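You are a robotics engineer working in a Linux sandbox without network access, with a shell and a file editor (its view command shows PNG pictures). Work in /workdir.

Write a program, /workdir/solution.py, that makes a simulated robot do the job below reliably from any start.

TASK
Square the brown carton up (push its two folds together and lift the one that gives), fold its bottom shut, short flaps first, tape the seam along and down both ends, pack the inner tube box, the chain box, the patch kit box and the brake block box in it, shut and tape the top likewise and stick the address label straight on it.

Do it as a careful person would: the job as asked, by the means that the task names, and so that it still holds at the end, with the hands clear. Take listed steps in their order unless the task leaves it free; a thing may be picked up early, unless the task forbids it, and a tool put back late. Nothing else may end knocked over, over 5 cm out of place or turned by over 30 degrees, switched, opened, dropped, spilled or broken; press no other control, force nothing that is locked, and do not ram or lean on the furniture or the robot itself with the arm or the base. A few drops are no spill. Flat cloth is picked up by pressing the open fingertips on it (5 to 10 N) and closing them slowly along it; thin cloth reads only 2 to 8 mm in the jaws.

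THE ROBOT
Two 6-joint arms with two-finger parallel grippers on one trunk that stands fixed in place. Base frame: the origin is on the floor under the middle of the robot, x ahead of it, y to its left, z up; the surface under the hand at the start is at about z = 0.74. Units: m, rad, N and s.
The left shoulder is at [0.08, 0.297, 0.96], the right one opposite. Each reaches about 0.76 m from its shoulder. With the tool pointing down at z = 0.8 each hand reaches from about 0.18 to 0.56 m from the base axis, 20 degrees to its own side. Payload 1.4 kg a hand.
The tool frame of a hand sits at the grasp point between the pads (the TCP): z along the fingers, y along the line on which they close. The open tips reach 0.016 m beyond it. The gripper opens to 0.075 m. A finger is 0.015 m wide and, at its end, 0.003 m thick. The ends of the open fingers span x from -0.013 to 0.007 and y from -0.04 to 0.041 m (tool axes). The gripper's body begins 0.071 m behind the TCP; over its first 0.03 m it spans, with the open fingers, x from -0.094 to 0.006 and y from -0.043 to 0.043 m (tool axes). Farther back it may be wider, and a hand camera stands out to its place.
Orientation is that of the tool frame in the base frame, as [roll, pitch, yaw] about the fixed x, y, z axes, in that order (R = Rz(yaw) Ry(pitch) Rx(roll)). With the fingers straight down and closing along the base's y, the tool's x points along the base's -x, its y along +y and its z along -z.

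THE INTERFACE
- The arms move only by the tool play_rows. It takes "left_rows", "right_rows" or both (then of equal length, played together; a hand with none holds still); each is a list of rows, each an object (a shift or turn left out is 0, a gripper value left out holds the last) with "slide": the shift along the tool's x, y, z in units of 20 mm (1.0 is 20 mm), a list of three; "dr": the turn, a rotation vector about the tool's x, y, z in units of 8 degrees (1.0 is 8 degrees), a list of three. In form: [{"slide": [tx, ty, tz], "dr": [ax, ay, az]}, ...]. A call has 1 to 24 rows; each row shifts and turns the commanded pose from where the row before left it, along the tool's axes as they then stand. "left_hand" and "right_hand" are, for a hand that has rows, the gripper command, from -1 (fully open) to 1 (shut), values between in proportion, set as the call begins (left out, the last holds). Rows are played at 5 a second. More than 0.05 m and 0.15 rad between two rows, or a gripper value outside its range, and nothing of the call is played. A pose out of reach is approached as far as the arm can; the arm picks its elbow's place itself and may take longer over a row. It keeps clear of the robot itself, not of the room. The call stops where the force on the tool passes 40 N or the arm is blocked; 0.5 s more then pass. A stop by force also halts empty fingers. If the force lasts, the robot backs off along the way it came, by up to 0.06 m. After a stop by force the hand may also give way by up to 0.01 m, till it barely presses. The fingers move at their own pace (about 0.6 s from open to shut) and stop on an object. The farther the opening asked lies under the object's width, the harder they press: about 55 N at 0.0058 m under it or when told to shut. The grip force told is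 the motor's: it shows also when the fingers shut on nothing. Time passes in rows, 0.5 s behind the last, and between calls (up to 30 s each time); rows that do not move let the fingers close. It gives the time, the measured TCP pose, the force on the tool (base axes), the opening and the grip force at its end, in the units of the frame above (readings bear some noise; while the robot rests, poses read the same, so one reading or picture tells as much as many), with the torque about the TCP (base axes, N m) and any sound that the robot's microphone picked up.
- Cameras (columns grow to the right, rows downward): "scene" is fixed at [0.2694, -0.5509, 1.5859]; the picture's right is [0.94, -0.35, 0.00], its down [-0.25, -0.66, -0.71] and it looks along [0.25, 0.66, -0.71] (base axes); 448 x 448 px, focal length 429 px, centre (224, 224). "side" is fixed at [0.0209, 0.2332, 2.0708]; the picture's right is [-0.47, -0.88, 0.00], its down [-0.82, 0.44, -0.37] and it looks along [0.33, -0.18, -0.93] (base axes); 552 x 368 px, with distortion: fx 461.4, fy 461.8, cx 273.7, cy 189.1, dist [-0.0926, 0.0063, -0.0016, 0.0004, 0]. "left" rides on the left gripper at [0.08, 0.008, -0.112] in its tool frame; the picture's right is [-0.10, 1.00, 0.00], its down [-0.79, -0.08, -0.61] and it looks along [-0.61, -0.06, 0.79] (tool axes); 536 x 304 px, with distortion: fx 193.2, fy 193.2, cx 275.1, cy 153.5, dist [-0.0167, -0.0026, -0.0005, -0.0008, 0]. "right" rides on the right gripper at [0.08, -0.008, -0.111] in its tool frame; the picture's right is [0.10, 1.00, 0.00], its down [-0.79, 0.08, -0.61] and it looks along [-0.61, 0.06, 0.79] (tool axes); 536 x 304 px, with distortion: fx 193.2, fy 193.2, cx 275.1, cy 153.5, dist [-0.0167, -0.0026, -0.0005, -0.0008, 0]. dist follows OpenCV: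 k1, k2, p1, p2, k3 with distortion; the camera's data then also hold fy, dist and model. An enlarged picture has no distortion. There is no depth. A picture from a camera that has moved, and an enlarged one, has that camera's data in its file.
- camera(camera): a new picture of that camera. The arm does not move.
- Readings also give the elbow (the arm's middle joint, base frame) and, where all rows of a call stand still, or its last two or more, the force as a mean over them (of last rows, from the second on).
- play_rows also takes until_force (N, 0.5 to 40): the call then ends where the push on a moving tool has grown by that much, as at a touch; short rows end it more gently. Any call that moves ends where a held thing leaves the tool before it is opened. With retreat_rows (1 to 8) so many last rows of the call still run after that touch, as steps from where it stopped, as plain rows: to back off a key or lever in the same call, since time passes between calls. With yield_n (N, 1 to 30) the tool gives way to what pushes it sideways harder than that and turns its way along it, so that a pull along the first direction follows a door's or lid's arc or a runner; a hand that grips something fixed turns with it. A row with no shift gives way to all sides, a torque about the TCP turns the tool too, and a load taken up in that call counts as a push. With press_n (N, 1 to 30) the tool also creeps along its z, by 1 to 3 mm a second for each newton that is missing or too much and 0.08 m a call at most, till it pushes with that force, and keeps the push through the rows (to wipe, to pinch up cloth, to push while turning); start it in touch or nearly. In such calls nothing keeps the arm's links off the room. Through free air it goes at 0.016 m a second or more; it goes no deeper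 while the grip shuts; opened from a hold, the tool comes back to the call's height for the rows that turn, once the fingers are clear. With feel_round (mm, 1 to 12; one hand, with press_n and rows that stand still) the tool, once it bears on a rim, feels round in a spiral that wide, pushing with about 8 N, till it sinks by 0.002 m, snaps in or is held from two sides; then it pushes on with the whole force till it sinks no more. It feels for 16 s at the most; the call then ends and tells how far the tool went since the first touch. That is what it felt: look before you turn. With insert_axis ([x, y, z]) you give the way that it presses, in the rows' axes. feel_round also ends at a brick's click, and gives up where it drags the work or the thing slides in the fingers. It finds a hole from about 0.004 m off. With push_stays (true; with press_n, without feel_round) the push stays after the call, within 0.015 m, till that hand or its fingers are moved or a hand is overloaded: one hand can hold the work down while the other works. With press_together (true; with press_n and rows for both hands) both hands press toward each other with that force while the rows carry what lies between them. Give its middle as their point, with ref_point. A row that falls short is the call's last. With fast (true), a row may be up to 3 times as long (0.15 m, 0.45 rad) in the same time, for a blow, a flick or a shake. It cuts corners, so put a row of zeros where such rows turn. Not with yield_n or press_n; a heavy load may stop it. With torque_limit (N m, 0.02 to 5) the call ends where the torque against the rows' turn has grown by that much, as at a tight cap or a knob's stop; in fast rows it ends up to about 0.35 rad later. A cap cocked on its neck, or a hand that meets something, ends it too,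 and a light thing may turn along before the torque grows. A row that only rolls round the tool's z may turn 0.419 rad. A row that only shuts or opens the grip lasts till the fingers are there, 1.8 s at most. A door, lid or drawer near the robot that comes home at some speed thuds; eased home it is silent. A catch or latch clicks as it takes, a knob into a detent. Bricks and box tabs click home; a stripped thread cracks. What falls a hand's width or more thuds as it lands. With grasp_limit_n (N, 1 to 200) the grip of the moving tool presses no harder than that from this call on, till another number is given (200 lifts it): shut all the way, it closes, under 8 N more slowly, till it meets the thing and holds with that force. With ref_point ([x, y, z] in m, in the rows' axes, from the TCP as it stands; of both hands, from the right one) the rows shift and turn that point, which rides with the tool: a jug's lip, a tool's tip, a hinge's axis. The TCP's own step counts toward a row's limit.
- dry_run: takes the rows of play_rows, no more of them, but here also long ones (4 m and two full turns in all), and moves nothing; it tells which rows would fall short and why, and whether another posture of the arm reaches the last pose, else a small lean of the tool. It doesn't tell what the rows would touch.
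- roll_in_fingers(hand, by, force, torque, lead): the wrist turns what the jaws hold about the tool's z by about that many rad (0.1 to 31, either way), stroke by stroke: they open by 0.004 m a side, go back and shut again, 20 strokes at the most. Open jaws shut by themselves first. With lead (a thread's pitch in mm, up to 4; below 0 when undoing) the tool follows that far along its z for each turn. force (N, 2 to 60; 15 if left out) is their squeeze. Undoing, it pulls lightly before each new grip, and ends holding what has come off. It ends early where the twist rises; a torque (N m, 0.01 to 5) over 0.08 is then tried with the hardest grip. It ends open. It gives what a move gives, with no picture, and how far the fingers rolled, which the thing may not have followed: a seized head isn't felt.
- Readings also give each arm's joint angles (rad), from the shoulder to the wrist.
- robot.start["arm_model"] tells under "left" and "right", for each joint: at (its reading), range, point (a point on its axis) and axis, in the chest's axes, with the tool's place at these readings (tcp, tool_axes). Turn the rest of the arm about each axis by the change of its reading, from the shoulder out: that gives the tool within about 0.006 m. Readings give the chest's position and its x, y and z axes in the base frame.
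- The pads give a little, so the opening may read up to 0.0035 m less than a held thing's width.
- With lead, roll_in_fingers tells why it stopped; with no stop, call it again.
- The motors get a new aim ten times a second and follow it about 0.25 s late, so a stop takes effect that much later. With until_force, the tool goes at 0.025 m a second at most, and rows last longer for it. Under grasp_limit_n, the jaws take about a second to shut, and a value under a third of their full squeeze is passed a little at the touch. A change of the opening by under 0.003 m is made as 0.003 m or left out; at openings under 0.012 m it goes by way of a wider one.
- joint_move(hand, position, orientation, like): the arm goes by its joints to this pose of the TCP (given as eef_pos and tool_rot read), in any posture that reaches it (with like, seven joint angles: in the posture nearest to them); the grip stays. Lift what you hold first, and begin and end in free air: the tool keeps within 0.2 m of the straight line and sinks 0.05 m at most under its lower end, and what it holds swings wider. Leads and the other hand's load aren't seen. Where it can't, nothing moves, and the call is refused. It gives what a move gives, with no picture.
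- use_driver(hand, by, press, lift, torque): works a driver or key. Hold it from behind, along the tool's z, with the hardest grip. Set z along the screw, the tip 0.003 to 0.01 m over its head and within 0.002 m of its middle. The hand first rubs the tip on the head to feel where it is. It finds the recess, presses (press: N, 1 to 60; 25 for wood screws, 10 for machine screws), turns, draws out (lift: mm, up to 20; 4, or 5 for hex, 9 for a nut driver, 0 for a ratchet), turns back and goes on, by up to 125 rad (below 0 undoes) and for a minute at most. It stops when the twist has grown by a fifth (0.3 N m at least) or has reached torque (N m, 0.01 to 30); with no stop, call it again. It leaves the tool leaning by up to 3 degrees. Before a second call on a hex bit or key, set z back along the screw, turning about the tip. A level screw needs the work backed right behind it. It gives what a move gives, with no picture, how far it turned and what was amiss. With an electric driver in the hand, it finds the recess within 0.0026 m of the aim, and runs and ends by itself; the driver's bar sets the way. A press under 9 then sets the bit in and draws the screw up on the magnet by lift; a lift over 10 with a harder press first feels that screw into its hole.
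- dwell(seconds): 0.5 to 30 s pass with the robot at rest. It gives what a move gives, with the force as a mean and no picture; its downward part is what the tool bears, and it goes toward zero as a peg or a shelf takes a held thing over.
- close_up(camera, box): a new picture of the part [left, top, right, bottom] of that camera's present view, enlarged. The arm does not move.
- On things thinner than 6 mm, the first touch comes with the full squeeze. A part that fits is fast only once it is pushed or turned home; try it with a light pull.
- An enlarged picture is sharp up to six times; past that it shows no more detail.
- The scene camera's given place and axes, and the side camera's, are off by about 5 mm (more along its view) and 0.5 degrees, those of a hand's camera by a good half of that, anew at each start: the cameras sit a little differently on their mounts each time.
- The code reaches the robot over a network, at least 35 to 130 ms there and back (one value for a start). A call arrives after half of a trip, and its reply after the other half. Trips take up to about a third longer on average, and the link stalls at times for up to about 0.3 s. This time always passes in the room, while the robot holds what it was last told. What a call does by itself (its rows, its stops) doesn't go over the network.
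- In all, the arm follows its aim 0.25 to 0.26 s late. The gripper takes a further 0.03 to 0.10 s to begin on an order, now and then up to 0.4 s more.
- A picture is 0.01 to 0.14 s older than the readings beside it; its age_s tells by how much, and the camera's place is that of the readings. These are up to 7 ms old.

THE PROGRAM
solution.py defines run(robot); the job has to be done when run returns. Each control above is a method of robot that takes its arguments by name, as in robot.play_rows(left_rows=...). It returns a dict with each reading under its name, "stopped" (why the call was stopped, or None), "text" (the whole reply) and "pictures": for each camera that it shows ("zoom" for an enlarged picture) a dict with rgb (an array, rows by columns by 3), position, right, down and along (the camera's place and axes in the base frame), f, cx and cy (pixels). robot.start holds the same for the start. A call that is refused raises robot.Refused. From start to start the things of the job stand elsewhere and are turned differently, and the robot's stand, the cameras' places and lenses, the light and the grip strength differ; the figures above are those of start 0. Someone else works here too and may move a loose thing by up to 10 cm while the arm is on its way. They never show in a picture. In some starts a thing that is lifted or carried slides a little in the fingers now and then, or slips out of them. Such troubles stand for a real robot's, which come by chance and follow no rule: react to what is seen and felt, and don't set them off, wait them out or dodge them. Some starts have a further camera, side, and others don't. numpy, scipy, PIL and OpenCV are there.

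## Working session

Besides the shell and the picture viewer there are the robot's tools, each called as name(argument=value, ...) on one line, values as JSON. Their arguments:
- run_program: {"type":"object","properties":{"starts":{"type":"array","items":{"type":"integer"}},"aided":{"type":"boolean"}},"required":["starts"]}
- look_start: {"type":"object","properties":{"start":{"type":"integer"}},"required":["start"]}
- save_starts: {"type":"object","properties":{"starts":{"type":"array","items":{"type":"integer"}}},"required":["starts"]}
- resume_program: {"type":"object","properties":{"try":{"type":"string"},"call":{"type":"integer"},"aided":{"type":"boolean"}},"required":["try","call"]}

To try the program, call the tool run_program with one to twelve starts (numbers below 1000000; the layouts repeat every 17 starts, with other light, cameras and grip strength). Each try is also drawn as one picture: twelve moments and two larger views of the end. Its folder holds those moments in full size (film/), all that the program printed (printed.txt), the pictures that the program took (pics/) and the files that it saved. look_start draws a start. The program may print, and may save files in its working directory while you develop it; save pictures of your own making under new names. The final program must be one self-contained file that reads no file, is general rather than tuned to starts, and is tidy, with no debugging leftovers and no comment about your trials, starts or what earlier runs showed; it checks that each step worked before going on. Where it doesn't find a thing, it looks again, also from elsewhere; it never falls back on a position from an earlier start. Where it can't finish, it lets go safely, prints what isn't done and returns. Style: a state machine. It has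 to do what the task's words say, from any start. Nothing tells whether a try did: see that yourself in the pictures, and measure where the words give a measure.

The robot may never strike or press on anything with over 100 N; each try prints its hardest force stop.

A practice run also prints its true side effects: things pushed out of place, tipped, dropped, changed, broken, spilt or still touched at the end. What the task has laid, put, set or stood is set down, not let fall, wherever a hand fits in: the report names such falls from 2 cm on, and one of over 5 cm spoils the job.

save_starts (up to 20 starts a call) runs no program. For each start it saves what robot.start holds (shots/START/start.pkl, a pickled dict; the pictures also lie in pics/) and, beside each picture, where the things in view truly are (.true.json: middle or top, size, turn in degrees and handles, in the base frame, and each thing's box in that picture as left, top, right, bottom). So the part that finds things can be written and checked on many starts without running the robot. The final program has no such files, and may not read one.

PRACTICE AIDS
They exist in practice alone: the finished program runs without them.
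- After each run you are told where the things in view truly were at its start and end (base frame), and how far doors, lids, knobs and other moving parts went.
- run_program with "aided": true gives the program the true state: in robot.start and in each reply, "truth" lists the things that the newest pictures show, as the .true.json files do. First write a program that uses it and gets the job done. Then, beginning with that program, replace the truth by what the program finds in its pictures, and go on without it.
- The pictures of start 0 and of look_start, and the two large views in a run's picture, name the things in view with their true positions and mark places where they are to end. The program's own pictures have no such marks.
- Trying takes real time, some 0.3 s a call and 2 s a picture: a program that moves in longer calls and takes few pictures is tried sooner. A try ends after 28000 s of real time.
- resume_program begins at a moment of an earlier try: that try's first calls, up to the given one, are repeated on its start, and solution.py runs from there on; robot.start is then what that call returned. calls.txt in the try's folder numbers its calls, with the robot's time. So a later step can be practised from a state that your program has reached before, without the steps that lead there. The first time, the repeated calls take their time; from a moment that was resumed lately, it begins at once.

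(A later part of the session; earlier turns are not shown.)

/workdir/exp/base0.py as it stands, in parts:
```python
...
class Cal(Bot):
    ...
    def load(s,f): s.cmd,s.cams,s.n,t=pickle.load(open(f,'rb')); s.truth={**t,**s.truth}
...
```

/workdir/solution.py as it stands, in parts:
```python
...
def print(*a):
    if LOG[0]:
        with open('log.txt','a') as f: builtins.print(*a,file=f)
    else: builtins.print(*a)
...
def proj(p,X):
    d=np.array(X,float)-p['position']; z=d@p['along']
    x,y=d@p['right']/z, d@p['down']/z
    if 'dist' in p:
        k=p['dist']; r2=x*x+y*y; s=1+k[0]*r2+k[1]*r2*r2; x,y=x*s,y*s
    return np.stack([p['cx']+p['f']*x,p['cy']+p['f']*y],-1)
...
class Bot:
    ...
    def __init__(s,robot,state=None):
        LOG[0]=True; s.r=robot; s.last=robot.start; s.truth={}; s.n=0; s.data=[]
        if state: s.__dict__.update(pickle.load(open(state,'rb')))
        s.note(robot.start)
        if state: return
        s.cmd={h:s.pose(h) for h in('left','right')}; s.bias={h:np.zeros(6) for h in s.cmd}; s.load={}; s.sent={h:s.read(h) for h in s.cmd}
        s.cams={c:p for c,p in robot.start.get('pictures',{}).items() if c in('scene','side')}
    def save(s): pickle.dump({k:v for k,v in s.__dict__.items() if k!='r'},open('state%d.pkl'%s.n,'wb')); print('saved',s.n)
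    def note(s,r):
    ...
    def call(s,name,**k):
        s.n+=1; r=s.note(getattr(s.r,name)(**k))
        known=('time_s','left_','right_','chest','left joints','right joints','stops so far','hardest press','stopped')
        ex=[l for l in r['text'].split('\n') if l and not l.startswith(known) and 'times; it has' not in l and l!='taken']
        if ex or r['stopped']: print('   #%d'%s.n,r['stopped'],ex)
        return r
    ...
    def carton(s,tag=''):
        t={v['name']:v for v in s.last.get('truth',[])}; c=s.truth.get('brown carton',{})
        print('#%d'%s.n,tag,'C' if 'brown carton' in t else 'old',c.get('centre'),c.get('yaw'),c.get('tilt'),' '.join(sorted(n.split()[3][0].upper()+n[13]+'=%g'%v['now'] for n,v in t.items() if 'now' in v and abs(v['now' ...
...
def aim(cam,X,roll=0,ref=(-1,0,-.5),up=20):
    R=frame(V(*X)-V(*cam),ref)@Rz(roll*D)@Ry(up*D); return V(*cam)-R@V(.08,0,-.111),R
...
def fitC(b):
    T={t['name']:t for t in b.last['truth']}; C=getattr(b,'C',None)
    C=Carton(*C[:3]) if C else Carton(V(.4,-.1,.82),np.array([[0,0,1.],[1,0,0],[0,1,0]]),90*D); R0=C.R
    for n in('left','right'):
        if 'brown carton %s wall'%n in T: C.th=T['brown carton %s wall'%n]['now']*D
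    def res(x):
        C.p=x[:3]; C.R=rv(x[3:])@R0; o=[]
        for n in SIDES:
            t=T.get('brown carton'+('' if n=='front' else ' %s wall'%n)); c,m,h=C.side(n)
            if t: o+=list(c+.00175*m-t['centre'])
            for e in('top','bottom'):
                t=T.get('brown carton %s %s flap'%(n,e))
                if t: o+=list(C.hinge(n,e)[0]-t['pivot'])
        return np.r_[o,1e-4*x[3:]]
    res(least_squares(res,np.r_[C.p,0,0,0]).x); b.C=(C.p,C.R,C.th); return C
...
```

```bash
mkdir -p /workdir/src && cd /workdir && cat > src/00_head.py <<'E'
"""Squares up, folds, tapes, packs and labels a carton with two soft-jointed arms.

The file has five layers: arm geometry, models of the things on the table, posture
planning and motion, vision, and the state machine that does the job.
"""
from collections import namedtuple

import cv2
import numpy as np
from scipy.optimize import least_squares
from scipy.spatial.transform import Rotation

DEG = np.pi / 180
TABLE = 0.74
AHEAD, LEFT, UP = np.eye(3)
ZERO = np.zeros(3)
DOWN = np.diag([-1.0, 1.0, -1.0])


class Trouble(Exception):
    """A step did not work out; the state machine decides what to do next."""


def vec(*parts):
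    return np.array(parts, float)


def norm(v):
    return np.linalg.norm(v, axis=-1)


def unit(v):
    return v / norm(v)[..., None]


def dot(a, b):
    return np.sum(a * b, axis=-1)


def rotation(vector):
    vector = np.asarray(vector, float)
    return Rotation.from_rotvec(vector.reshape(-1, 3)).as_matrix().reshape(vector.shape + (3,))


def rotation_vector(matrix):
    return Rotation.from_matrix(matrix).as_rotvec()


def turn(axis, degrees):
    return rotation(np.asarray(degrees, float)[..., None] * DEG * axis)


def heading(degrees):
    return turn(UP, degrees) @ AHEAD


def bearing(v):
    return np.arctan2(v[1], v[0]) / DEG


def wrap(degrees, period=360):
    return (degrees + period / 2) % period - period / 2


def axes_from(z, x):
    """The right-handed frame with this z axis and an x axis as near to x as can be."""
    z = unit(z)
    x = unit(x - z * dot(z, x)[..., None])
    return np.stack(np.broadcast_arrays(x, np.cross(z, x), z), -1)


def grid(*ranges):
    """Every combination of the ranges, as one flat array for each."""
    return [part.ravel() for part in np.meshgrid(*ranges, indexing='ij')]


E
cat > src/10_arm.py <<'E'
# ---------------------------------------------------------------- arm geometry

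LOWER = vec(-2.58, -1.536, 0.035, -1.536, -1.536, -2.059)
UPPER = vec(2.58, 2.059, 3.054, 1.536, 1.536, 2.059)
UPPER_ARM, FOREARM, ELBOW_SET, WRIST_LINK = 0.264, 0.2523, 0.2402, 0.0741
WRIST_TO_TCP = vec(0.044, 0, 0.1662)
STIFFNESS = vec(250, 200, 200, 10, 11, 10)           # of the servos, N m / rad
FRICTION = vec(1.2, 2.0, 2.0, 0.3, 0.2, 0.2)         # N m
SAG = vec(0, 0.0004, 0.0014, 0.006, 0.006, 0)        # give that the motors cannot read, rad / N m
LEAD = vec(0.1, 0.25, 0.2, 0.9, 0.7, 0.7) * DEG      # command ahead of a moving joint, for friction
OPEN = 0.075
TIP = vec(0, 0, 0.016)
TIP_CORNERS = np.array([[x, y, 0.016] for x in (0.006, -0.010) for y in (-0.003, 0.003)])

# Spheres (x, y, z, radius) that fill the hand, in tool axes; a finger's y counts from its pad.
FINGER_SPHERES = np.array([
    [0.002, 0.004, -0.004, 0.005], [-0.022, 0.003, -0.004, 0.005],
    [-0.002, 0.009, -0.024, 0.010], [-0.025, 0.008, -0.024, 0.009], [-0.043, 0.004, -0.024, 0.006],
    [-0.006, 0.013, -0.044, 0.014], [-0.035, 0.013, -0.044, 0.014], [-0.063, 0.005, -0.044, 0.007],
    [-0.010, 0.018, -0.060, 0.018], [-0.040, 0.018, -0.060, 0.018], [-0.080, 0.008, -0.062, 0.012]])
HAND_SPHERES = np.array(
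    [[x, y, -0.086, 0.019] for x in (-0.078, -0.044, -0.01) for y in (-0.026, 0.026)]
    + [[-0.044, 0, -0.12, 0.036], [-0.044, 0, -0.166, 0.036],
       [0.01, 0, -0.112, 0.012], [0.04, 0, -0.112, 0.012], [0.082, 0, -0.116, 0.022]])
LINK_RADII = vec(0.034, 0.034, 0.036, 0.042, 0.035, 0.035, 0.035, 0.05, 0.045)

Chain = namedtuple('Chain', 'position axes joint_axes joint_points')
Aim = namedtuple('Aim', 'point axes at force', defaults=(ZERO, ZERO))
Aim.__doc__ = 'The tool point `at` is to lie at `point`, and push there with `force`.'


class Arm:
    """One arm: its kinematics, how its readings are off, and what it was last told."""

    def __init__(self, name):
        self.name = name
        self.side = 1 if name == 'left' else -1
        self.base = vec(0.06, 0.3 * self.side, 0.96)
        self.offset = np.zeros(6)       # true joint angles less their readings
        self.shift = np.zeros(3)        # true place of the arm less its nominal one
        self.mount = np.zeros(6)        # shift and turn of the hand camera on its mount
        self.opening = OPEN
        self.cargo = np.zeros((0, 4))   # spheres of what the hand carries, in tool axes
        self.weight = (0.0, ZERO)       # its weight and centre
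        self.read = self.sent = self.wanted = self.aim = None
        self.lead = np.zeros(6)
        self.trim = np.zeros(6)

    def chain(self, q):
        """Forward kinematics of the nominal arm, for any stack of joint vectors."""
        q = np.moveaxis(q, -1, 0)[..., None]
        out = np.cos(q[0]) * AHEAD + np.sin(q[0]) * LEFT
        across = np.cross(UP, out)

        def ray(angle):
            return out * np.sin(angle) + UP * np.cos(angle)

        shoulder = self.base + 0.02 * out
        elbow = shoulder + UPPER_ARM * ray(q[1])
        cuff = elbow + FOREARM * ray(q[1] + q[2] - ELBOW_SET)
        link = ray(q[1] + q[2] + q[3])
        wrist = cuff + WRIST_LINK * link
        under = np.cross(across, link)
        z = link * np.cos(q[4]) + across * np.sin(q[4])
        x = under * np.cos(q[5]) + np.cross(z, under) * np.sin(q[5])
        axes = np.stack([x, np.cross(z, x), z], -1)
        return Chain(wrist + axes @ WRIST_TO_TCP, axes,
                     np.stack([UP + 0 * out, across, across, across, -under, z], -2),
                     np.stack([self.base + 0 * out, shoulder, elbow, cuff, wrist, wrist], -2))

    def joints(self, position, axes):
        """Inverse kinematics of the nominal arm; out of reach, the elbow comes out straight."""
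        reach = position - axes @ WRIST_TO_TCP - self.base
        out = unit(reach * vec(1, 1, 0))
        across = np.cross(UP, out)
        x, z = axes[..., 0], axes[..., 2]
        pitch = (np.arctan2(dot(z, out), z[..., 2]) + 0.5) % (2 * np.pi) - 0.5
        link = out * np.sin(pitch)[..., None] + UP * np.cos(pitch)[..., None]
        under = np.cross(across, link)
        cuff = reach - WRIST_LINK * link
        far, high = dot(cuff, out) - 0.02, cuff[..., 2]
        bend = np.arccos(np.clip(
            (far ** 2 + high ** 2 - UPPER_ARM ** 2 - FOREARM ** 2) / (2 * UPPER_ARM * FOREARM), -1, 1))
        shoulder = np.arctan2(far, high) - np.arctan2(FOREARM * np.sin(bend), UPPER_ARM + FOREARM * np.cos(bend))
        return np.stack([np.arctan2(out[..., 1], out[..., 0]), shoulder, bend + ELBOW_SET,
                         pitch - shoulder - bend - ELBOW_SET, np.arcsin(np.clip(dot(z, across), -1, 1)),
                         np.arctan2(dot(np.cross(under, x), z), dot(under, x))], -1)

    def weight_torque(self, q):
        """The torque of the arm's own weight on each joint."""
        chain = self.chain(q)
        _, shoulder, elbow, cuff, wrist, _ = np.moveaxis(chain.joint_points, -2, 0)
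        z = chain.axes[..., 2]
        centres = np.stack([shoulder, (shoulder + elbow) / 2, (elbow + cuff) / 2,
                            wrist + 0.05 * chain.joint_axes[..., 4, :], wrist + 0.03 * z, wrist + 0.09 * z], -2)
        beyond = np.triu(np.ones((6, 6))) * vec(0, 1.47, 0.98, 0.47, 0.35, 0.6) * 9.81
        moment = beyond @ centres - beyond.sum(1)[:, None] * chain.joint_points
        return dot(chain.joint_axes, np.cross(UP, moment))

    def true_joints(self, reading):
        return reading + self.offset + SAG * self.weight_torque(reading)

    def reading_for(self, q):
        return q - self.offset - SAG * self.weight_torque(q)

    def solve(self, aim):
        return self.joints(aim.point - dot(aim.axes, aim.at[..., None, :]) - self.shift, aim.axes)

    def aim_of(self, q, at=ZERO):
        chain = self.chain(q)
        return Aim(chain.position + self.shift + chain.axes @ at, chain.axes, at)

    def measured(self, at=ZERO):
        """Where a tool point truly is now."""
        return self.aim_of(self.true_joints(self.read), at)

    def levers(self, q, at):
        """Rows: how a tool point moves with each joint; also the torque of a push there."""
        chain = self.chain(q)
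        point = chain.position + dot(chain.axes, at[..., None, :])
        return np.cross(chain.joint_axes, point[..., None, :] - chain.joint_points)

    def load_torque(self, q):
        return self.levers(q, self.weight[1]) @ (self.weight[0] * UP)

    def command_for(self, aim):
        """The joint command under which the servos hold this aim, its push and the load."""
        q = self.solve(aim)
        torque = dot(self.levers(q, aim.at), aim.force[..., None, :]) + self.load_torque(q)
        return self.reading_for(q) + torque * (1 / STIFFNESS + SAG)

    def push(self, at=TIP):
        """The force with which a tool point pushes, from how far the joints trail their command."""
        q = self.true_joints(self.read)
        torque = STIFFNESS * (self.sent - self.read) - self.load_torque(q)
        return np.linalg.lstsq(self.levers(q, at) / FRICTION[:, None], torque / FRICTION, rcond=None)[0]

    def spheres(self, q, opening=None):
        """Centres and radii of spheres that fill the arm, the hand and its cargo."""
        gap = vec(0, (self.opening if opening is None else opening) / 2, 0, 0)
        hand = np.vstack([FINGER_SPHERES + gap, (FINGER_SPHERES + gap) * vec(1, -1, 1, 1), HAND_SPHERES, self.cargo])
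        chain = self.chain(q)
        _, shoulder, elbow, cuff, wrist, _ = np.moveaxis(chain.joint_points, -2, 0)
        motor = chain.joint_axes[..., 4, :]
        links = [wrist + 0.035 * motor, wrist + 0.065 * motor, (wrist + cuff) / 2 + 0.03 * motor]
        links += [cuff + (elbow - cuff) * part for part in (0, 0.25, 0.5, 0.75, 1)] + [(shoulder + elbow) / 2]
        centres = chain.position[..., None, :] + hand[:, :3] @ np.swapaxes(chain.axes, -1, -2)
        return np.concatenate([centres, np.stack(links, -2)], -2) + self.shift, np.r_[hand[:, 3], LINK_RADII]


def joint_slack(command):
    """How far a joint command stays from the nearest stop or from a straight elbow."""
    return np.minimum(np.minimum(command - LOWER, UPPER - command).min(-1), command[..., 2] - ELBOW_SET - 0.2)


E
cat > src/30_plan.py <<'E'
# ---------------------------------------------------------------- posture planning

def clearance(centres, radii, blocks, others=None):
    """The least gap, less each block's margin, from a stack of sphere sets to blocks and other spheres."""
    least = np.full(centres.shape[:-2], 1.0)
    flat = centres.reshape(-1, 3).astype(np.float32)
    for block in blocks:
        outside = np.abs((flat - np.float32(block.centre)) @ np.float32(block.axes)) - np.float32(block.half)
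        x, y, z = outside.T
        gap = np.sqrt(np.maximum(x, 0) ** 2 + np.maximum(y, 0) ** 2 + np.maximum(z, 0) ** 2)
        gap += np.minimum(np.maximum(np.maximum(x, y), z), 0)
        least = np.minimum(least, (gap.reshape(centres.shape[:-1]) - radii).min(-1) - block.margin)
    if others is not None:
        places, sizes = np.float32(others[0]), np.float32(others[1])
        square = dot(flat, flat)[:, None] - 2 * flat @ places.T + dot(places, places)
        gap = (np.sqrt(np.maximum(square, 0)) - sizes).min(-1)
        least = np.minimum(least, (gap.reshape(centres.shape[:-1]) - radii).min(-1) - ARM_MARGIN)
    return least


def all_attitudes():
    """Tool frames spread over every direction from straight down to a little over level."""
    frames = []
    for lean in range(0, 106, 15):
        count = max(1, round(24 * np.sin(lean * DEG)))
        toward, roll = grid(np.arange(count) * 360 / count, np.arange(0, 360, 20))
        frames.append(turn(UP, toward) @ turn(LEFT, -lean) @ turn(UP, roll) @ DOWN)
    return np.concatenate(frames)


ARM_MARGIN = 0.012
ATTITUDES = all_attitudes()
UNFIT = 50.0    # a plan that costs this much breaks a joint stop or runs into something

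Stage = namedtuple('Stage', 'aims blocks cost others', defaults=(0.0, None))
Stage.__doc__ = 'One waypoint: a stack of aims to choose from, the obstacles then, and a cost for each aim.'


def touch_aims(point, direction, attitudes=ATTITUDES, force=0.0):
    """Aims that put the leading corner of the shut fingertips on a point, pushing along a direction."""
    corner = TIP_CORNERS[np.argmax(direction @ attitudes @ TIP_CORNERS.T, -1)]
    return Aim(point, attitudes, corner, force * direction)


def pick(aims, index):
    count = max(len(aims.axes) if aims.axes.ndim == 3 else 1, len(np.atleast_2d(aims.point)))
    return Aim(*(np.broadcast_to(part, (count,) + shape)[index]
                 for part, shape in zip(aims, ((3,), (3, 3), (3,), (3,)))))


def posture_costs(arm, stage, opening=None):
    """The joints for each aim of a stage, and a cost that grows near stops and obstacles."""
    q = np.atleast_2d(arm.solve(stage.aims))
    slack = np.atleast_1d(joint_slack(arm.command_for(stage.aims)))
    cost = 15 * np.maximum(0.3 - slack, 0) ** 2 + UNFIT * (slack < 0.03) + stage.cost
    worth = np.argsort(cost)[:max(20, np.sum(cost < UNFIT))]
    gap = np.full(len(q), -0.05)
    gap[worth] = clearance(*arm.spheres(q[worth], opening), stage.blocks, stage.others)
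    return q, cost + 4000 * np.maximum(0.015 - gap, 0) ** 2 + UNFIT * (gap < 0)


def choose(arm, stages, opening=None, rigid=False):
    """The cheapest smooth run of aims, one from each stage (if rigid, the same one), and its cost."""
    solved = [posture_costs(arm, stage, opening) for stage in stages]
    if rigid:
        costs = np.array(np.broadcast_arrays(*(cost for _, cost in solved)))
        total = costs.max(0) + costs.mean(0)
        return [pick(stage.aims, total.argmin()) for stage in stages], total.min()
    kept = [np.argsort(cost)[:400] for _, cost in solved]
    total, came_from = solved[0][1][kept[0]], []
    for i in range(1, len(stages)):
        before, after = solved[i - 1][0][kept[i - 1]], solved[i][0][kept[i]]
        change = dot(before, before)[:, None] - 2 * before @ after.T + dot(after, after)
        options = total[:, None] + 3 * change + 6 * change ** 2
        came_from.append(options.argmin(0))
        total = options.min(0) + solved[i][1][kept[i]]
    route = [total.argmin()]
    for links in came_from[::-1]:
        route.insert(0, links[route[0]])
    return [pick(stage.aims, keep[i]) for stage, keep, i in zip(stages, kept, route)], total.min()


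def find_route(arm, start, goal, blocks, others):
    """Joint vectors that lead through free air from one posture to another."""
    def room(q):
        return clearance(*arm.spheres(q), blocks, others)

    def squeeze(a, b):
        """How far the straight way in joint space cuts into the room that it ought to keep."""
        a, b = np.broadcast_arrays(a, b)
        part = np.linspace(0, 1, 17)
        gaps = room(a[..., None, :] + (b - a)[..., None, :] * part[:, None])
        span = norm(b - a)[..., None]
        needed = np.minimum(0.012, np.minimum(gaps[..., :1] + 0.01 * span * part,
                                              gaps[..., -1:] + 0.01 * span * (1 - part)) - 0.002)
        return np.maximum(needed - gaps, 0).max(-1)

    if squeeze(start, goal) == 0:
        return [goal]
    scale = vec(2, 2, 2, 1, 1, 0.5)
    random = np.random.default_rng(0)
    for spread in (0.35, 0.7, 1.1):
        stops = start + (goal - start) * random.random((500, 1)) + random.normal(0, spread, (500, 6)) / scale
        stops = stops[joint_slack(arm.reading_for(stops)) > 0.1]
        stops = stops[(room(stops) > 0.025) & (stops[:, 1:4].sum(1) > 0.3)]
        stops = stops[np.argsort(norm((stops - start) * scale) + norm((stops - goal) * scale))[:120]]
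        from_start, to_goal = squeeze(start, stops) == 0, squeeze(stops, goal) == 0
        if np.any(from_start & to_goal):
            return [stops[from_start & to_goal][0], goal]
        for first in stops[from_start][:12]:
            seconds = stops[to_goal][:25]
            for second in seconds[squeeze(first, seconds) == 0] if len(seconds) else ():
                return [first, second, goal]
    raise Trouble(f'the {arm.name} arm has no free way')


E
cat > src/40_motion.py <<'E'
# ---------------------------------------------------------------- motion

def shifted(aim, shift, force=ZERO):
    return aim._replace(point=aim.point + shift, force=force)


def blend(a, b, part):
    """The aim that lies this part of the way from a to b, with b's tool point going straight."""
    start = a.point + a.axes @ (b.at - a.at)
    return Aim(start + (b.point - start) * part, a.axes @ rotation(rotation_vector(a.axes.T @ b.axes) * part),
               b.at, a.force + (b.force - a.force) * part)


class Hands:
    """Turns aims in true coordinates into rows for the robot, and keeps track of the replies."""

    def __init__(self, robot):
        self.robot = robot
        self.left, self.right = self.arms = Arm('left'), Arm('right')
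        self.reply = None
        self.note(robot.start)
        for arm in self.arms:
            self.restart(arm)

    def other(self, arm):
        return self.right if arm is self.left else self.left

    def note(self, reply):
        self.reply = reply
        for arm in self.arms:
            axes = Rotation.from_euler('xyz', reply[arm.name + '_tool_rot']).as_matrix()
            arm.read = arm.joints(np.array(reply[arm.name + '_eef_pos']), axes)

    def width(self, arm):
        return self.reply[arm.name + '_gripper_width']

    @staticmethod
    def restart(arm):
        """Take the measured pose as the commanded one, as the robot does after a stop."""
        arm.sent = arm.wanted = arm.read
        arm.aim = arm.measured()
        arm.lead, arm.trim = np.zeros(6), np.zeros(6)

    @staticmethod
    def row(arm, aim):
        """The row that takes an arm on to the next aim."""
        wanted = arm.command_for(aim)
        arm.trim = arm.trim * np.exp(-np.abs(wanted + arm.trim - arm.wanted).max() / 0.5)
        wanted = wanted + arm.trim
        arm.lead = np.clip(arm.lead + 5 * (wanted - arm.wanted), -LEAD, LEAD)
        sent = np.clip(wanted + arm.lead, LOWER + 0.01, UPPER - 0.01)
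        old, new = arm.chain(arm.sent), arm.chain(sent)
        arm.aim, arm.wanted, arm.sent = aim, wanted, sent
        return {'slide': ((new.position - old.position) @ old.axes / 0.02).tolist(),
                'dr': (rotation_vector(old.axes.T @ new.axes) / (8 * DEG)).tolist()}

    def move(self, paths, step=0.025, grip=None, rest=0, **options):
        """Take the arms through their aims side by side, at most `step` metres a row."""
        grip = grip or {}
        paths = {arm: path if isinstance(path, list) else [path] for arm, path in paths.items()}
        paths = {**{arm: [arm.aim] for arm in grip}, **paths}
        ways = {arm: [arm.aim] for arm in paths}
        for i in range(max(map(len, paths.values()))):
            goals = {arm: path[min(i, len(path) - 1)] for arm, path in paths.items()}
            count = 1
            for arm, goal in goals.items():
                old = arm.chain(arm.command_for(ways[arm][-1]) if i else arm.sent)
                new = arm.chain(arm.command_for(goal) + (0 if i else arm.trim + arm.lead))
                angle = norm(rotation_vector(old.axes.T @ new.axes))
                count = max(count, int(np.ceil(max(norm(new.position - old.position) / step,
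                                                   angle / min(0.1, 7 * step)))))
            for arm, goal in goals.items():
                ways[arm] += [blend(ways[arm][-1], goal, k / count) for k in range(1, count + 1)]
        ways = {arm: way[1:] + way[-1:] * rest for arm, way in ways.items()}
        for arm, opening in grip.items():
            arm.opening = opening
            options[arm.name + '_hand'] = float(np.clip(1 - 2 * opening / OPEN, -1, 1))
        for first in range(0, max(map(len, ways.values())), 24):
            rows = {arm.name + '_rows': [self.row(arm, aim) for aim in way[first:first + 24]]
                    for arm, way in ways.items()}
            try:
                self.note(self.robot.play_rows(**rows, **options))
                fault = self.reply['stopped'] or ('out of reach' in self.reply['text'] and 'out of reach')
            except self.robot.Refused as refusal:
                fault = refusal
            if fault:
                for arm in ways:
                    self.restart(arm)
                raise Trouble(f'a move was cut short: {fault}')

    def settle(self, *arms, within=0.0015, tries=3):
        """Trim away what friction has left between the aim and the tool, except along its push."""
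        for _ in range(tries):
            unsettled = []
            for arm in arms:
                q = arm.solve(arm.aim)
                levers = arm.levers(q, arm.aim.at)
                error = q - arm.true_joints(arm.read) + SAG * (levers @ arm.aim.force + arm.load_torque(q))
                if arm.aim.force.any():
                    along = levers @ arm.aim.force
                    error -= along / STIFFNESS * (along @ error) / (along @ (along / STIFFNESS))
                if norm(error @ levers) > within or np.abs(error).max() > 10 * within:
                    arm.trim = arm.trim + 0.8 * np.clip(error, -0.04, 0.04)
                    unsettled.append(arm)
            if not unsettled:
                return
            self.move({arm: arm.aim for arm in unsettled})

    def spheres_of_other(self, arm):
        other = self.other(arm)
        return other.spheres(other.true_joints(other.read))

    def travel(self, arm, goal, blocks, opening=None):
        """Take one arm through free air to an aim."""
        q, path = arm.solve(arm.aim), []
        for stop in find_route(arm, q, arm.solve(goal), blocks, self.spheres_of_other(arm)):
            count = int(np.ceil(np.abs(stop - q).max() / 0.25 + 1e-9))
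            path += [arm.aim_of(q + (stop - q) * k / count) for k in range(1, count + 1)]
            q = stop
        self.move({arm: path[:-1] + [goal]}, step=0.04, grip=None if opening is None else {arm: opening})


E
cat > src/20_things.py <<'E'
# ---------------------------------------------------------------- the things on the table

Block = namedtuple('Block', 'centre axes half margin', defaults=(0.0,))

BOARD = 0.0035                  # thickness of the card
LENGTH, WIDTH = 0.22, 0.16      # of the carton, inside
FLAP = 0.0795
SHORT_SIDES, LONG_SIDES = (0, 2), (1, 3)
TOP, BOTTOM = 1, -1


class Carton:
    """Four walls hinged into a tube, with a flap at both ends of each.

    Its x axis runs along the long walls and its z axis from bottom to top. The sides are
    numbered round z from the short wall at +x. The corner angle is 0 when flat, 90 when square.
    """

    def __init__(self, centre, axes, corner, flaps=None):
        self.centre, self.axes, self.corner = centre, axes, corner
        self.flaps = dict(flaps or {(side, end): 0.0 for side in range(4) for end in (TOP, BOTTOM)})

    def changed(self, centre=None, axes=None, corner=None, flaps=()):
        return Carton(self.centre if centre is None else centre, self.axes if axes is None else axes,
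                      self.corner if corner is None else corner, {**self.flaps, **dict(flaps)})

    def wall(self, side):
        """A wall as a block whose x axis points outward and whose z axis points to the top."""
        slant = heading(180 - self.corner)
        if side in SHORT_SIDES:
            middle, out, half = LENGTH / 2 * AHEAD, np.cross(slant, UP), vec(BOARD / 2, WIDTH / 2, 0.047)
        else:
            middle, out, half = WIDTH / 2 * slant, LEFT, vec(BOARD / 2, LENGTH / 2, 0.0507)
        sign = 1 if side < 2 else -1
        return Block(self.centre + sign * self.axes @ (middle + BOARD / 2 * out),
                     self.axes @ axes_from(UP, sign * out), half)

    def hinge(self, side, end):
        wall = self.wall(side)
        return wall.centre + end * wall.half[2] * wall.axes[:, 2]

    def flap(self, side, end, angle=None):
        """A flap as a block whose x axis points out of its outer face and whose z axis to its free edge."""
        wall = self.wall(side)
        axes = axes_from(end * wall.axes[:, 2], wall.axes[:, 0])
        axes = axes @ turn(LEFT, -(self.flaps[side, end] if angle is None else angle))
        return Block(self.hinge(side, end) + (FLAP / 2 + 0.001) * axes[:, 2], axes,
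                     vec(BOARD / 2, wall.half[1] - 0.002, FLAP / 2))

    def blocks(self):
        return [self.wall(side) for side in range(4)] + [self.flap(*key) for key in self.flaps]


E
cat > exp/dev.py <<'E'
# ---- dev helpers
import pickle, builtins, traceback, time
np.set_printoptions(precision=3, suppress=True, linewidth=170)
def log(*a):
    with open('log.txt','a') as f: builtins.print(*a,file=f)
class Spy:
    def __init__(s,robot,n=0):
        s.r=robot; s.start=robot.start; s.Refused=robot.Refused; s.n=n; s.truth={}; s.now={}; s.see(robot.start)
    def see(s,r):
        if r.get('truth'): s.now={t['name']:t for t in r['truth']}; s.truth.update(s.now)
    def __getattr__(s,name):
        def f(**k):
            s.n+=1
            try: r=getattr(s.r,name)(**k)
            except s.Refused as e: log('   #%d refused'%s.n,e); raise
            s.see(r)
            known=('time_s','left_','right_','chest','left joints','right joints','stops so far','hardest press','stopped')
            ex=[l for l in r['text'].split('\n') if l and not l.startswith(known) and 'times; it has' not in l and l!='taken']
            if (ex or r['stopped']) and name!='dry_run': log('   #%d'%s.n,r['stopped'],ex)
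            return r
        return f
NAMES=('left','back','right','front')
def true_carton(T,C):
    th=C.corner; fl={}
    for n in('left','right'):
        if 'brown carton %s wall'%n in T: th=T['brown carton %s wall'%n]['now']
    if 'brown carton back wall' in T: th=180-T['brown carton back wall']['now']
    for i,n in enumerate(NAMES):
        for e,en in((TOP,'top'),(BOTTOM,'bottom')):
            t=T.get('brown carton %s %s flap'%(n,en))
            if t: fl[i,e]=t['now']
    mk=lambda x:C.changed(x[:3],rotation(x[3:])@C.axes,th,fl)
    def res(x):
        c=mk(x); o=[]
        for i,n in enumerate(NAMES):
            t=T.get('brown carton'+('' if n=='front' else ' %s wall'%n))
            if t: o+=list(c.wall(i).centre-t['centre'])
            for e,en in((TOP,'top'),(BOTTOM,'bottom')):
                t=T.get('brown carton %s %s flap'%(n,en))
                if t: o+=list(c.hinge(i,e)-t['pivot'])
        return np.r_[o,1e-4*x[3:],1e-4*(x[:3]-C.centre)]
    best=None
    for x0 in(ZERO,vec(0,1.5,0),vec(0,-1.5,0),vec(3,0,0),vec(0,0,3)):
        r=least_squares(res,np.r_[C.centre,x0])
        if best is None or r.cost<best.cost: best=r
        if r.cost<1e-4: break
    return mk(best.x)
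def cstr(C): return '%s yaw %.0f z %s th %.0f '%(C.centre,bearing(C.axes[:,0]),C.axes[:,2].round(2),C.corner)+' '.join('%s%d=%.0f'%('TB'[e<0],i,a) for (i,e),a in C.flaps.items() if abs(a)>2)
def astr(H,arm):
    m=arm.measured(arm.aim.at)
    return '%s %s err %s dq %s F %s w %.4f'%(arm.name[0],m.point,np.round((m.point-arm.aim.point)*1e3).astype(int),((arm.sent-arm.read)/DEG).round(1),arm.push(arm.aim.at).round(1),H.width(arm))
class Dev:
    "experiment context"
    def __init__(s,robot,state):
        d=pickle.load(open(state,'rb')); s.robot=Spy(robot,d['n'])
        if 'H' in d: s.__dict__.update(d); s.H.robot=s.robot; s.robot.truth={**d['truth'],**s.robot.truth}
        else:
            s.H=Hands(s.robot); s.cams=d['cams']; s.C=Carton(d['C'][0],d['C'][1],d['C'][2]/DEG); s.robot.truth={**d['truth'],**s.robot.truth}
            CAL={'right':(vec(-.6,-.1,-.1,-1.2,2.1,-1.2)*DEG,vec(-.002,-.002,0)),'left':(vec(.6,.1,-.2,2.9,-1.3,-1.4)*DEG,vec(.014,.004,0))}
            for a in s.H.arms:
                a.offset,a.shift=CAL[a.name]; s.H.restart(a); a.sent=a.wanted=a.joints(*d['sent'][a.name]); a.opening=s.H.width(a)
    def save(s):
        r=s.robot; s.H.robot=None; d={k:v for k,v in s.__dict__.items() if k!='robot'}; d.update(n=r.n,truth=r.truth)
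        pickle.dump(d,open('state%d.pkl'%r.n,'wb')); s.H.robot=r; log('saved',r.n)
    def tell(s,tag='',*arms):
        s.C=true_carton(s.robot.now,s.C); log('#%d'%s.robot.n,tag,cstr(s.C))
        for a in arms: log('      ',astr(s.H,a))
        for n,t in s.robot.now.items():
            if not any(k in n for k in('carton','box','label','gun','sheet')): log('    ',{k:v for k,v in t.items() if 'box' not in k})
        return s.C
    def zoom(s,c,X,size):
        if c not in s.cams or c in('left','right'): s.cams[c]=s.robot.camera(camera=c)['pictures'][c]
        p=s.cams[c]; d=X-p['position']; z=d@p['along']; u=vec(p['cx']+p['f']*(d@p['right'])/z,p['cy']+p['f']*(d@p['down'])/z); H,W=p['rgb'].shape[:2]
        half=min(H/2,size/2*p['f']/z); hw=half*W/H; u[0]=np.clip(u[0],hw,W-hw); u[1]=np.clip(u[1],half,H-half)
        return s.robot.close_up(camera=c,box=[int(u[0]-hw),int(u[1]-half),int(u[0]+hw),int(u[1]+half)])['pictures']['zoom']
    def look(s,X=None,size=.45):
        for c in('scene','side'): s.zoom(c,s.C.centre+.04*UP if X is None else X,size)
    def room(s,gun=True):
        I=np.eye(3); T=s.robot.truth
        B=[Block(vec(.7,0,.64),I,vec(.5,1,.1),.003),Block(vec(-.1,0,.45),I,vec(.235,.42,.45),.015),Block(vec(.4,.57,1),I,vec(1,.1,1),.03),Block(vec(.8,-.12,.9),I,vec(.16,.22,.17),.01)]
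        for n,t in T.items():
            if n.endswith(' box') or 'feeder' in n or (gun and 'gun' in n): B.append(Block(vec(*t['centre']),turn(UP,t['yaw']),vec(*t['size'])/2,.005))
        return B
E
cat > tools/mk.sh <<'E'
#!/bin/bash
cd /workdir; cat src/*.py exp/dev.py "$@" > solution.py; python3 -m py_compile solution.py
E
python3 - <<'E'
import pickle
d=pickle.load(open('/workdir/runs/041_start14/state93.pkl','rb'))
for n,t in d['truth'].items():
    if 'carton' not in n or 'left bottom' in n: print(t)
E
```

```text
{'name': 'inner tube box', 'centre': [0.32, 0.155, 0.761], 'size': [0.11, 0.052, 0.042], 'yaw': 2.0, 'tilt': 0, 'foot_top_z': [0.74, 0.782]}
{'name': 'chain box', 'centre': [0.298, 0.248, 0.755], 'size': [0.088, 0.054, 0.03], 'yaw': 59.0, 'tilt': 0, 'foot_top_z': [0.74, 0.77]}
{'name': 'patch kit box', 'centre': [0.45, 0.15, 0.752], 'size': [0.068, 0.04, 0.024], 'yaw': -93.0, 'tilt': 0, 'foot_top_z': [0.74, 0.764]}
{'name': 'brake block box', 'centre': [0.423, 0.265, 0.755], 'size': [0.06, 0.042, 0.03], 'yaw': -76.0, 'tilt': 0, 'foot_top_z': [0.74, 0.77]}
{'name': 'address label', 'centre': [0.575, 0.19, 0.815], 'size': [0.076, 0.114, 0.0], 'yaw': -90.0, 'tilt': 0, 'foot_top_z': [0.814, 0.816]}
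{'name': 'brown carton left bottom flap', 'centre': [0.321, 0.023, 0.959], 'handles': [[0.345, 0.033, 0.991]], 'moves': 'turns', 'axis': [0.91, 0.42, 0.0], 'pivot': [0.321, 0.023, 0.918], 'now': -0.0, 'shut_open': [90.0, 0.0]}
{'name': 'red tape gun', 'centre': [0.448, -0.433, 0.769], 'size': [0.307, 0.125, 0.058], 'yaw': 5.0, 'tilt': 0, 'foot_top_z': [0.74, 0.798], 'handles': [[0.357, -0.458, 0.769]]}
```

```bash
cd /workdir; ls; ls src exp tools; wc -l src/*.py exp/dev.py
```

```text
__pycache__
exp
pics
runs
shots
solution.py
src
start0
tools
view
exp:
base0.py
base1.py
calfit.py
calfit2.py
dev.py
e1.py
e10.py
e11.py
e12.py
e13.py
e2.py
e3.py
e4.py
e5.py
e6.py
e7.py
e8.py
e9.py
gunrect.py
lay.py
lib1.py

src:
00_head.py
10_arm.py
20_things.py
30_plan.py
40_motion.py

tools:
last.sh
mk.sh
mock.py
mont.py
res.sh
   76 src/00_head.py
  155 src/10_arm.py
   53 src/20_things.py
  116 src/30_plan.py
  122 src/40_motion.py
   83 exp/dev.py
  605 total
```

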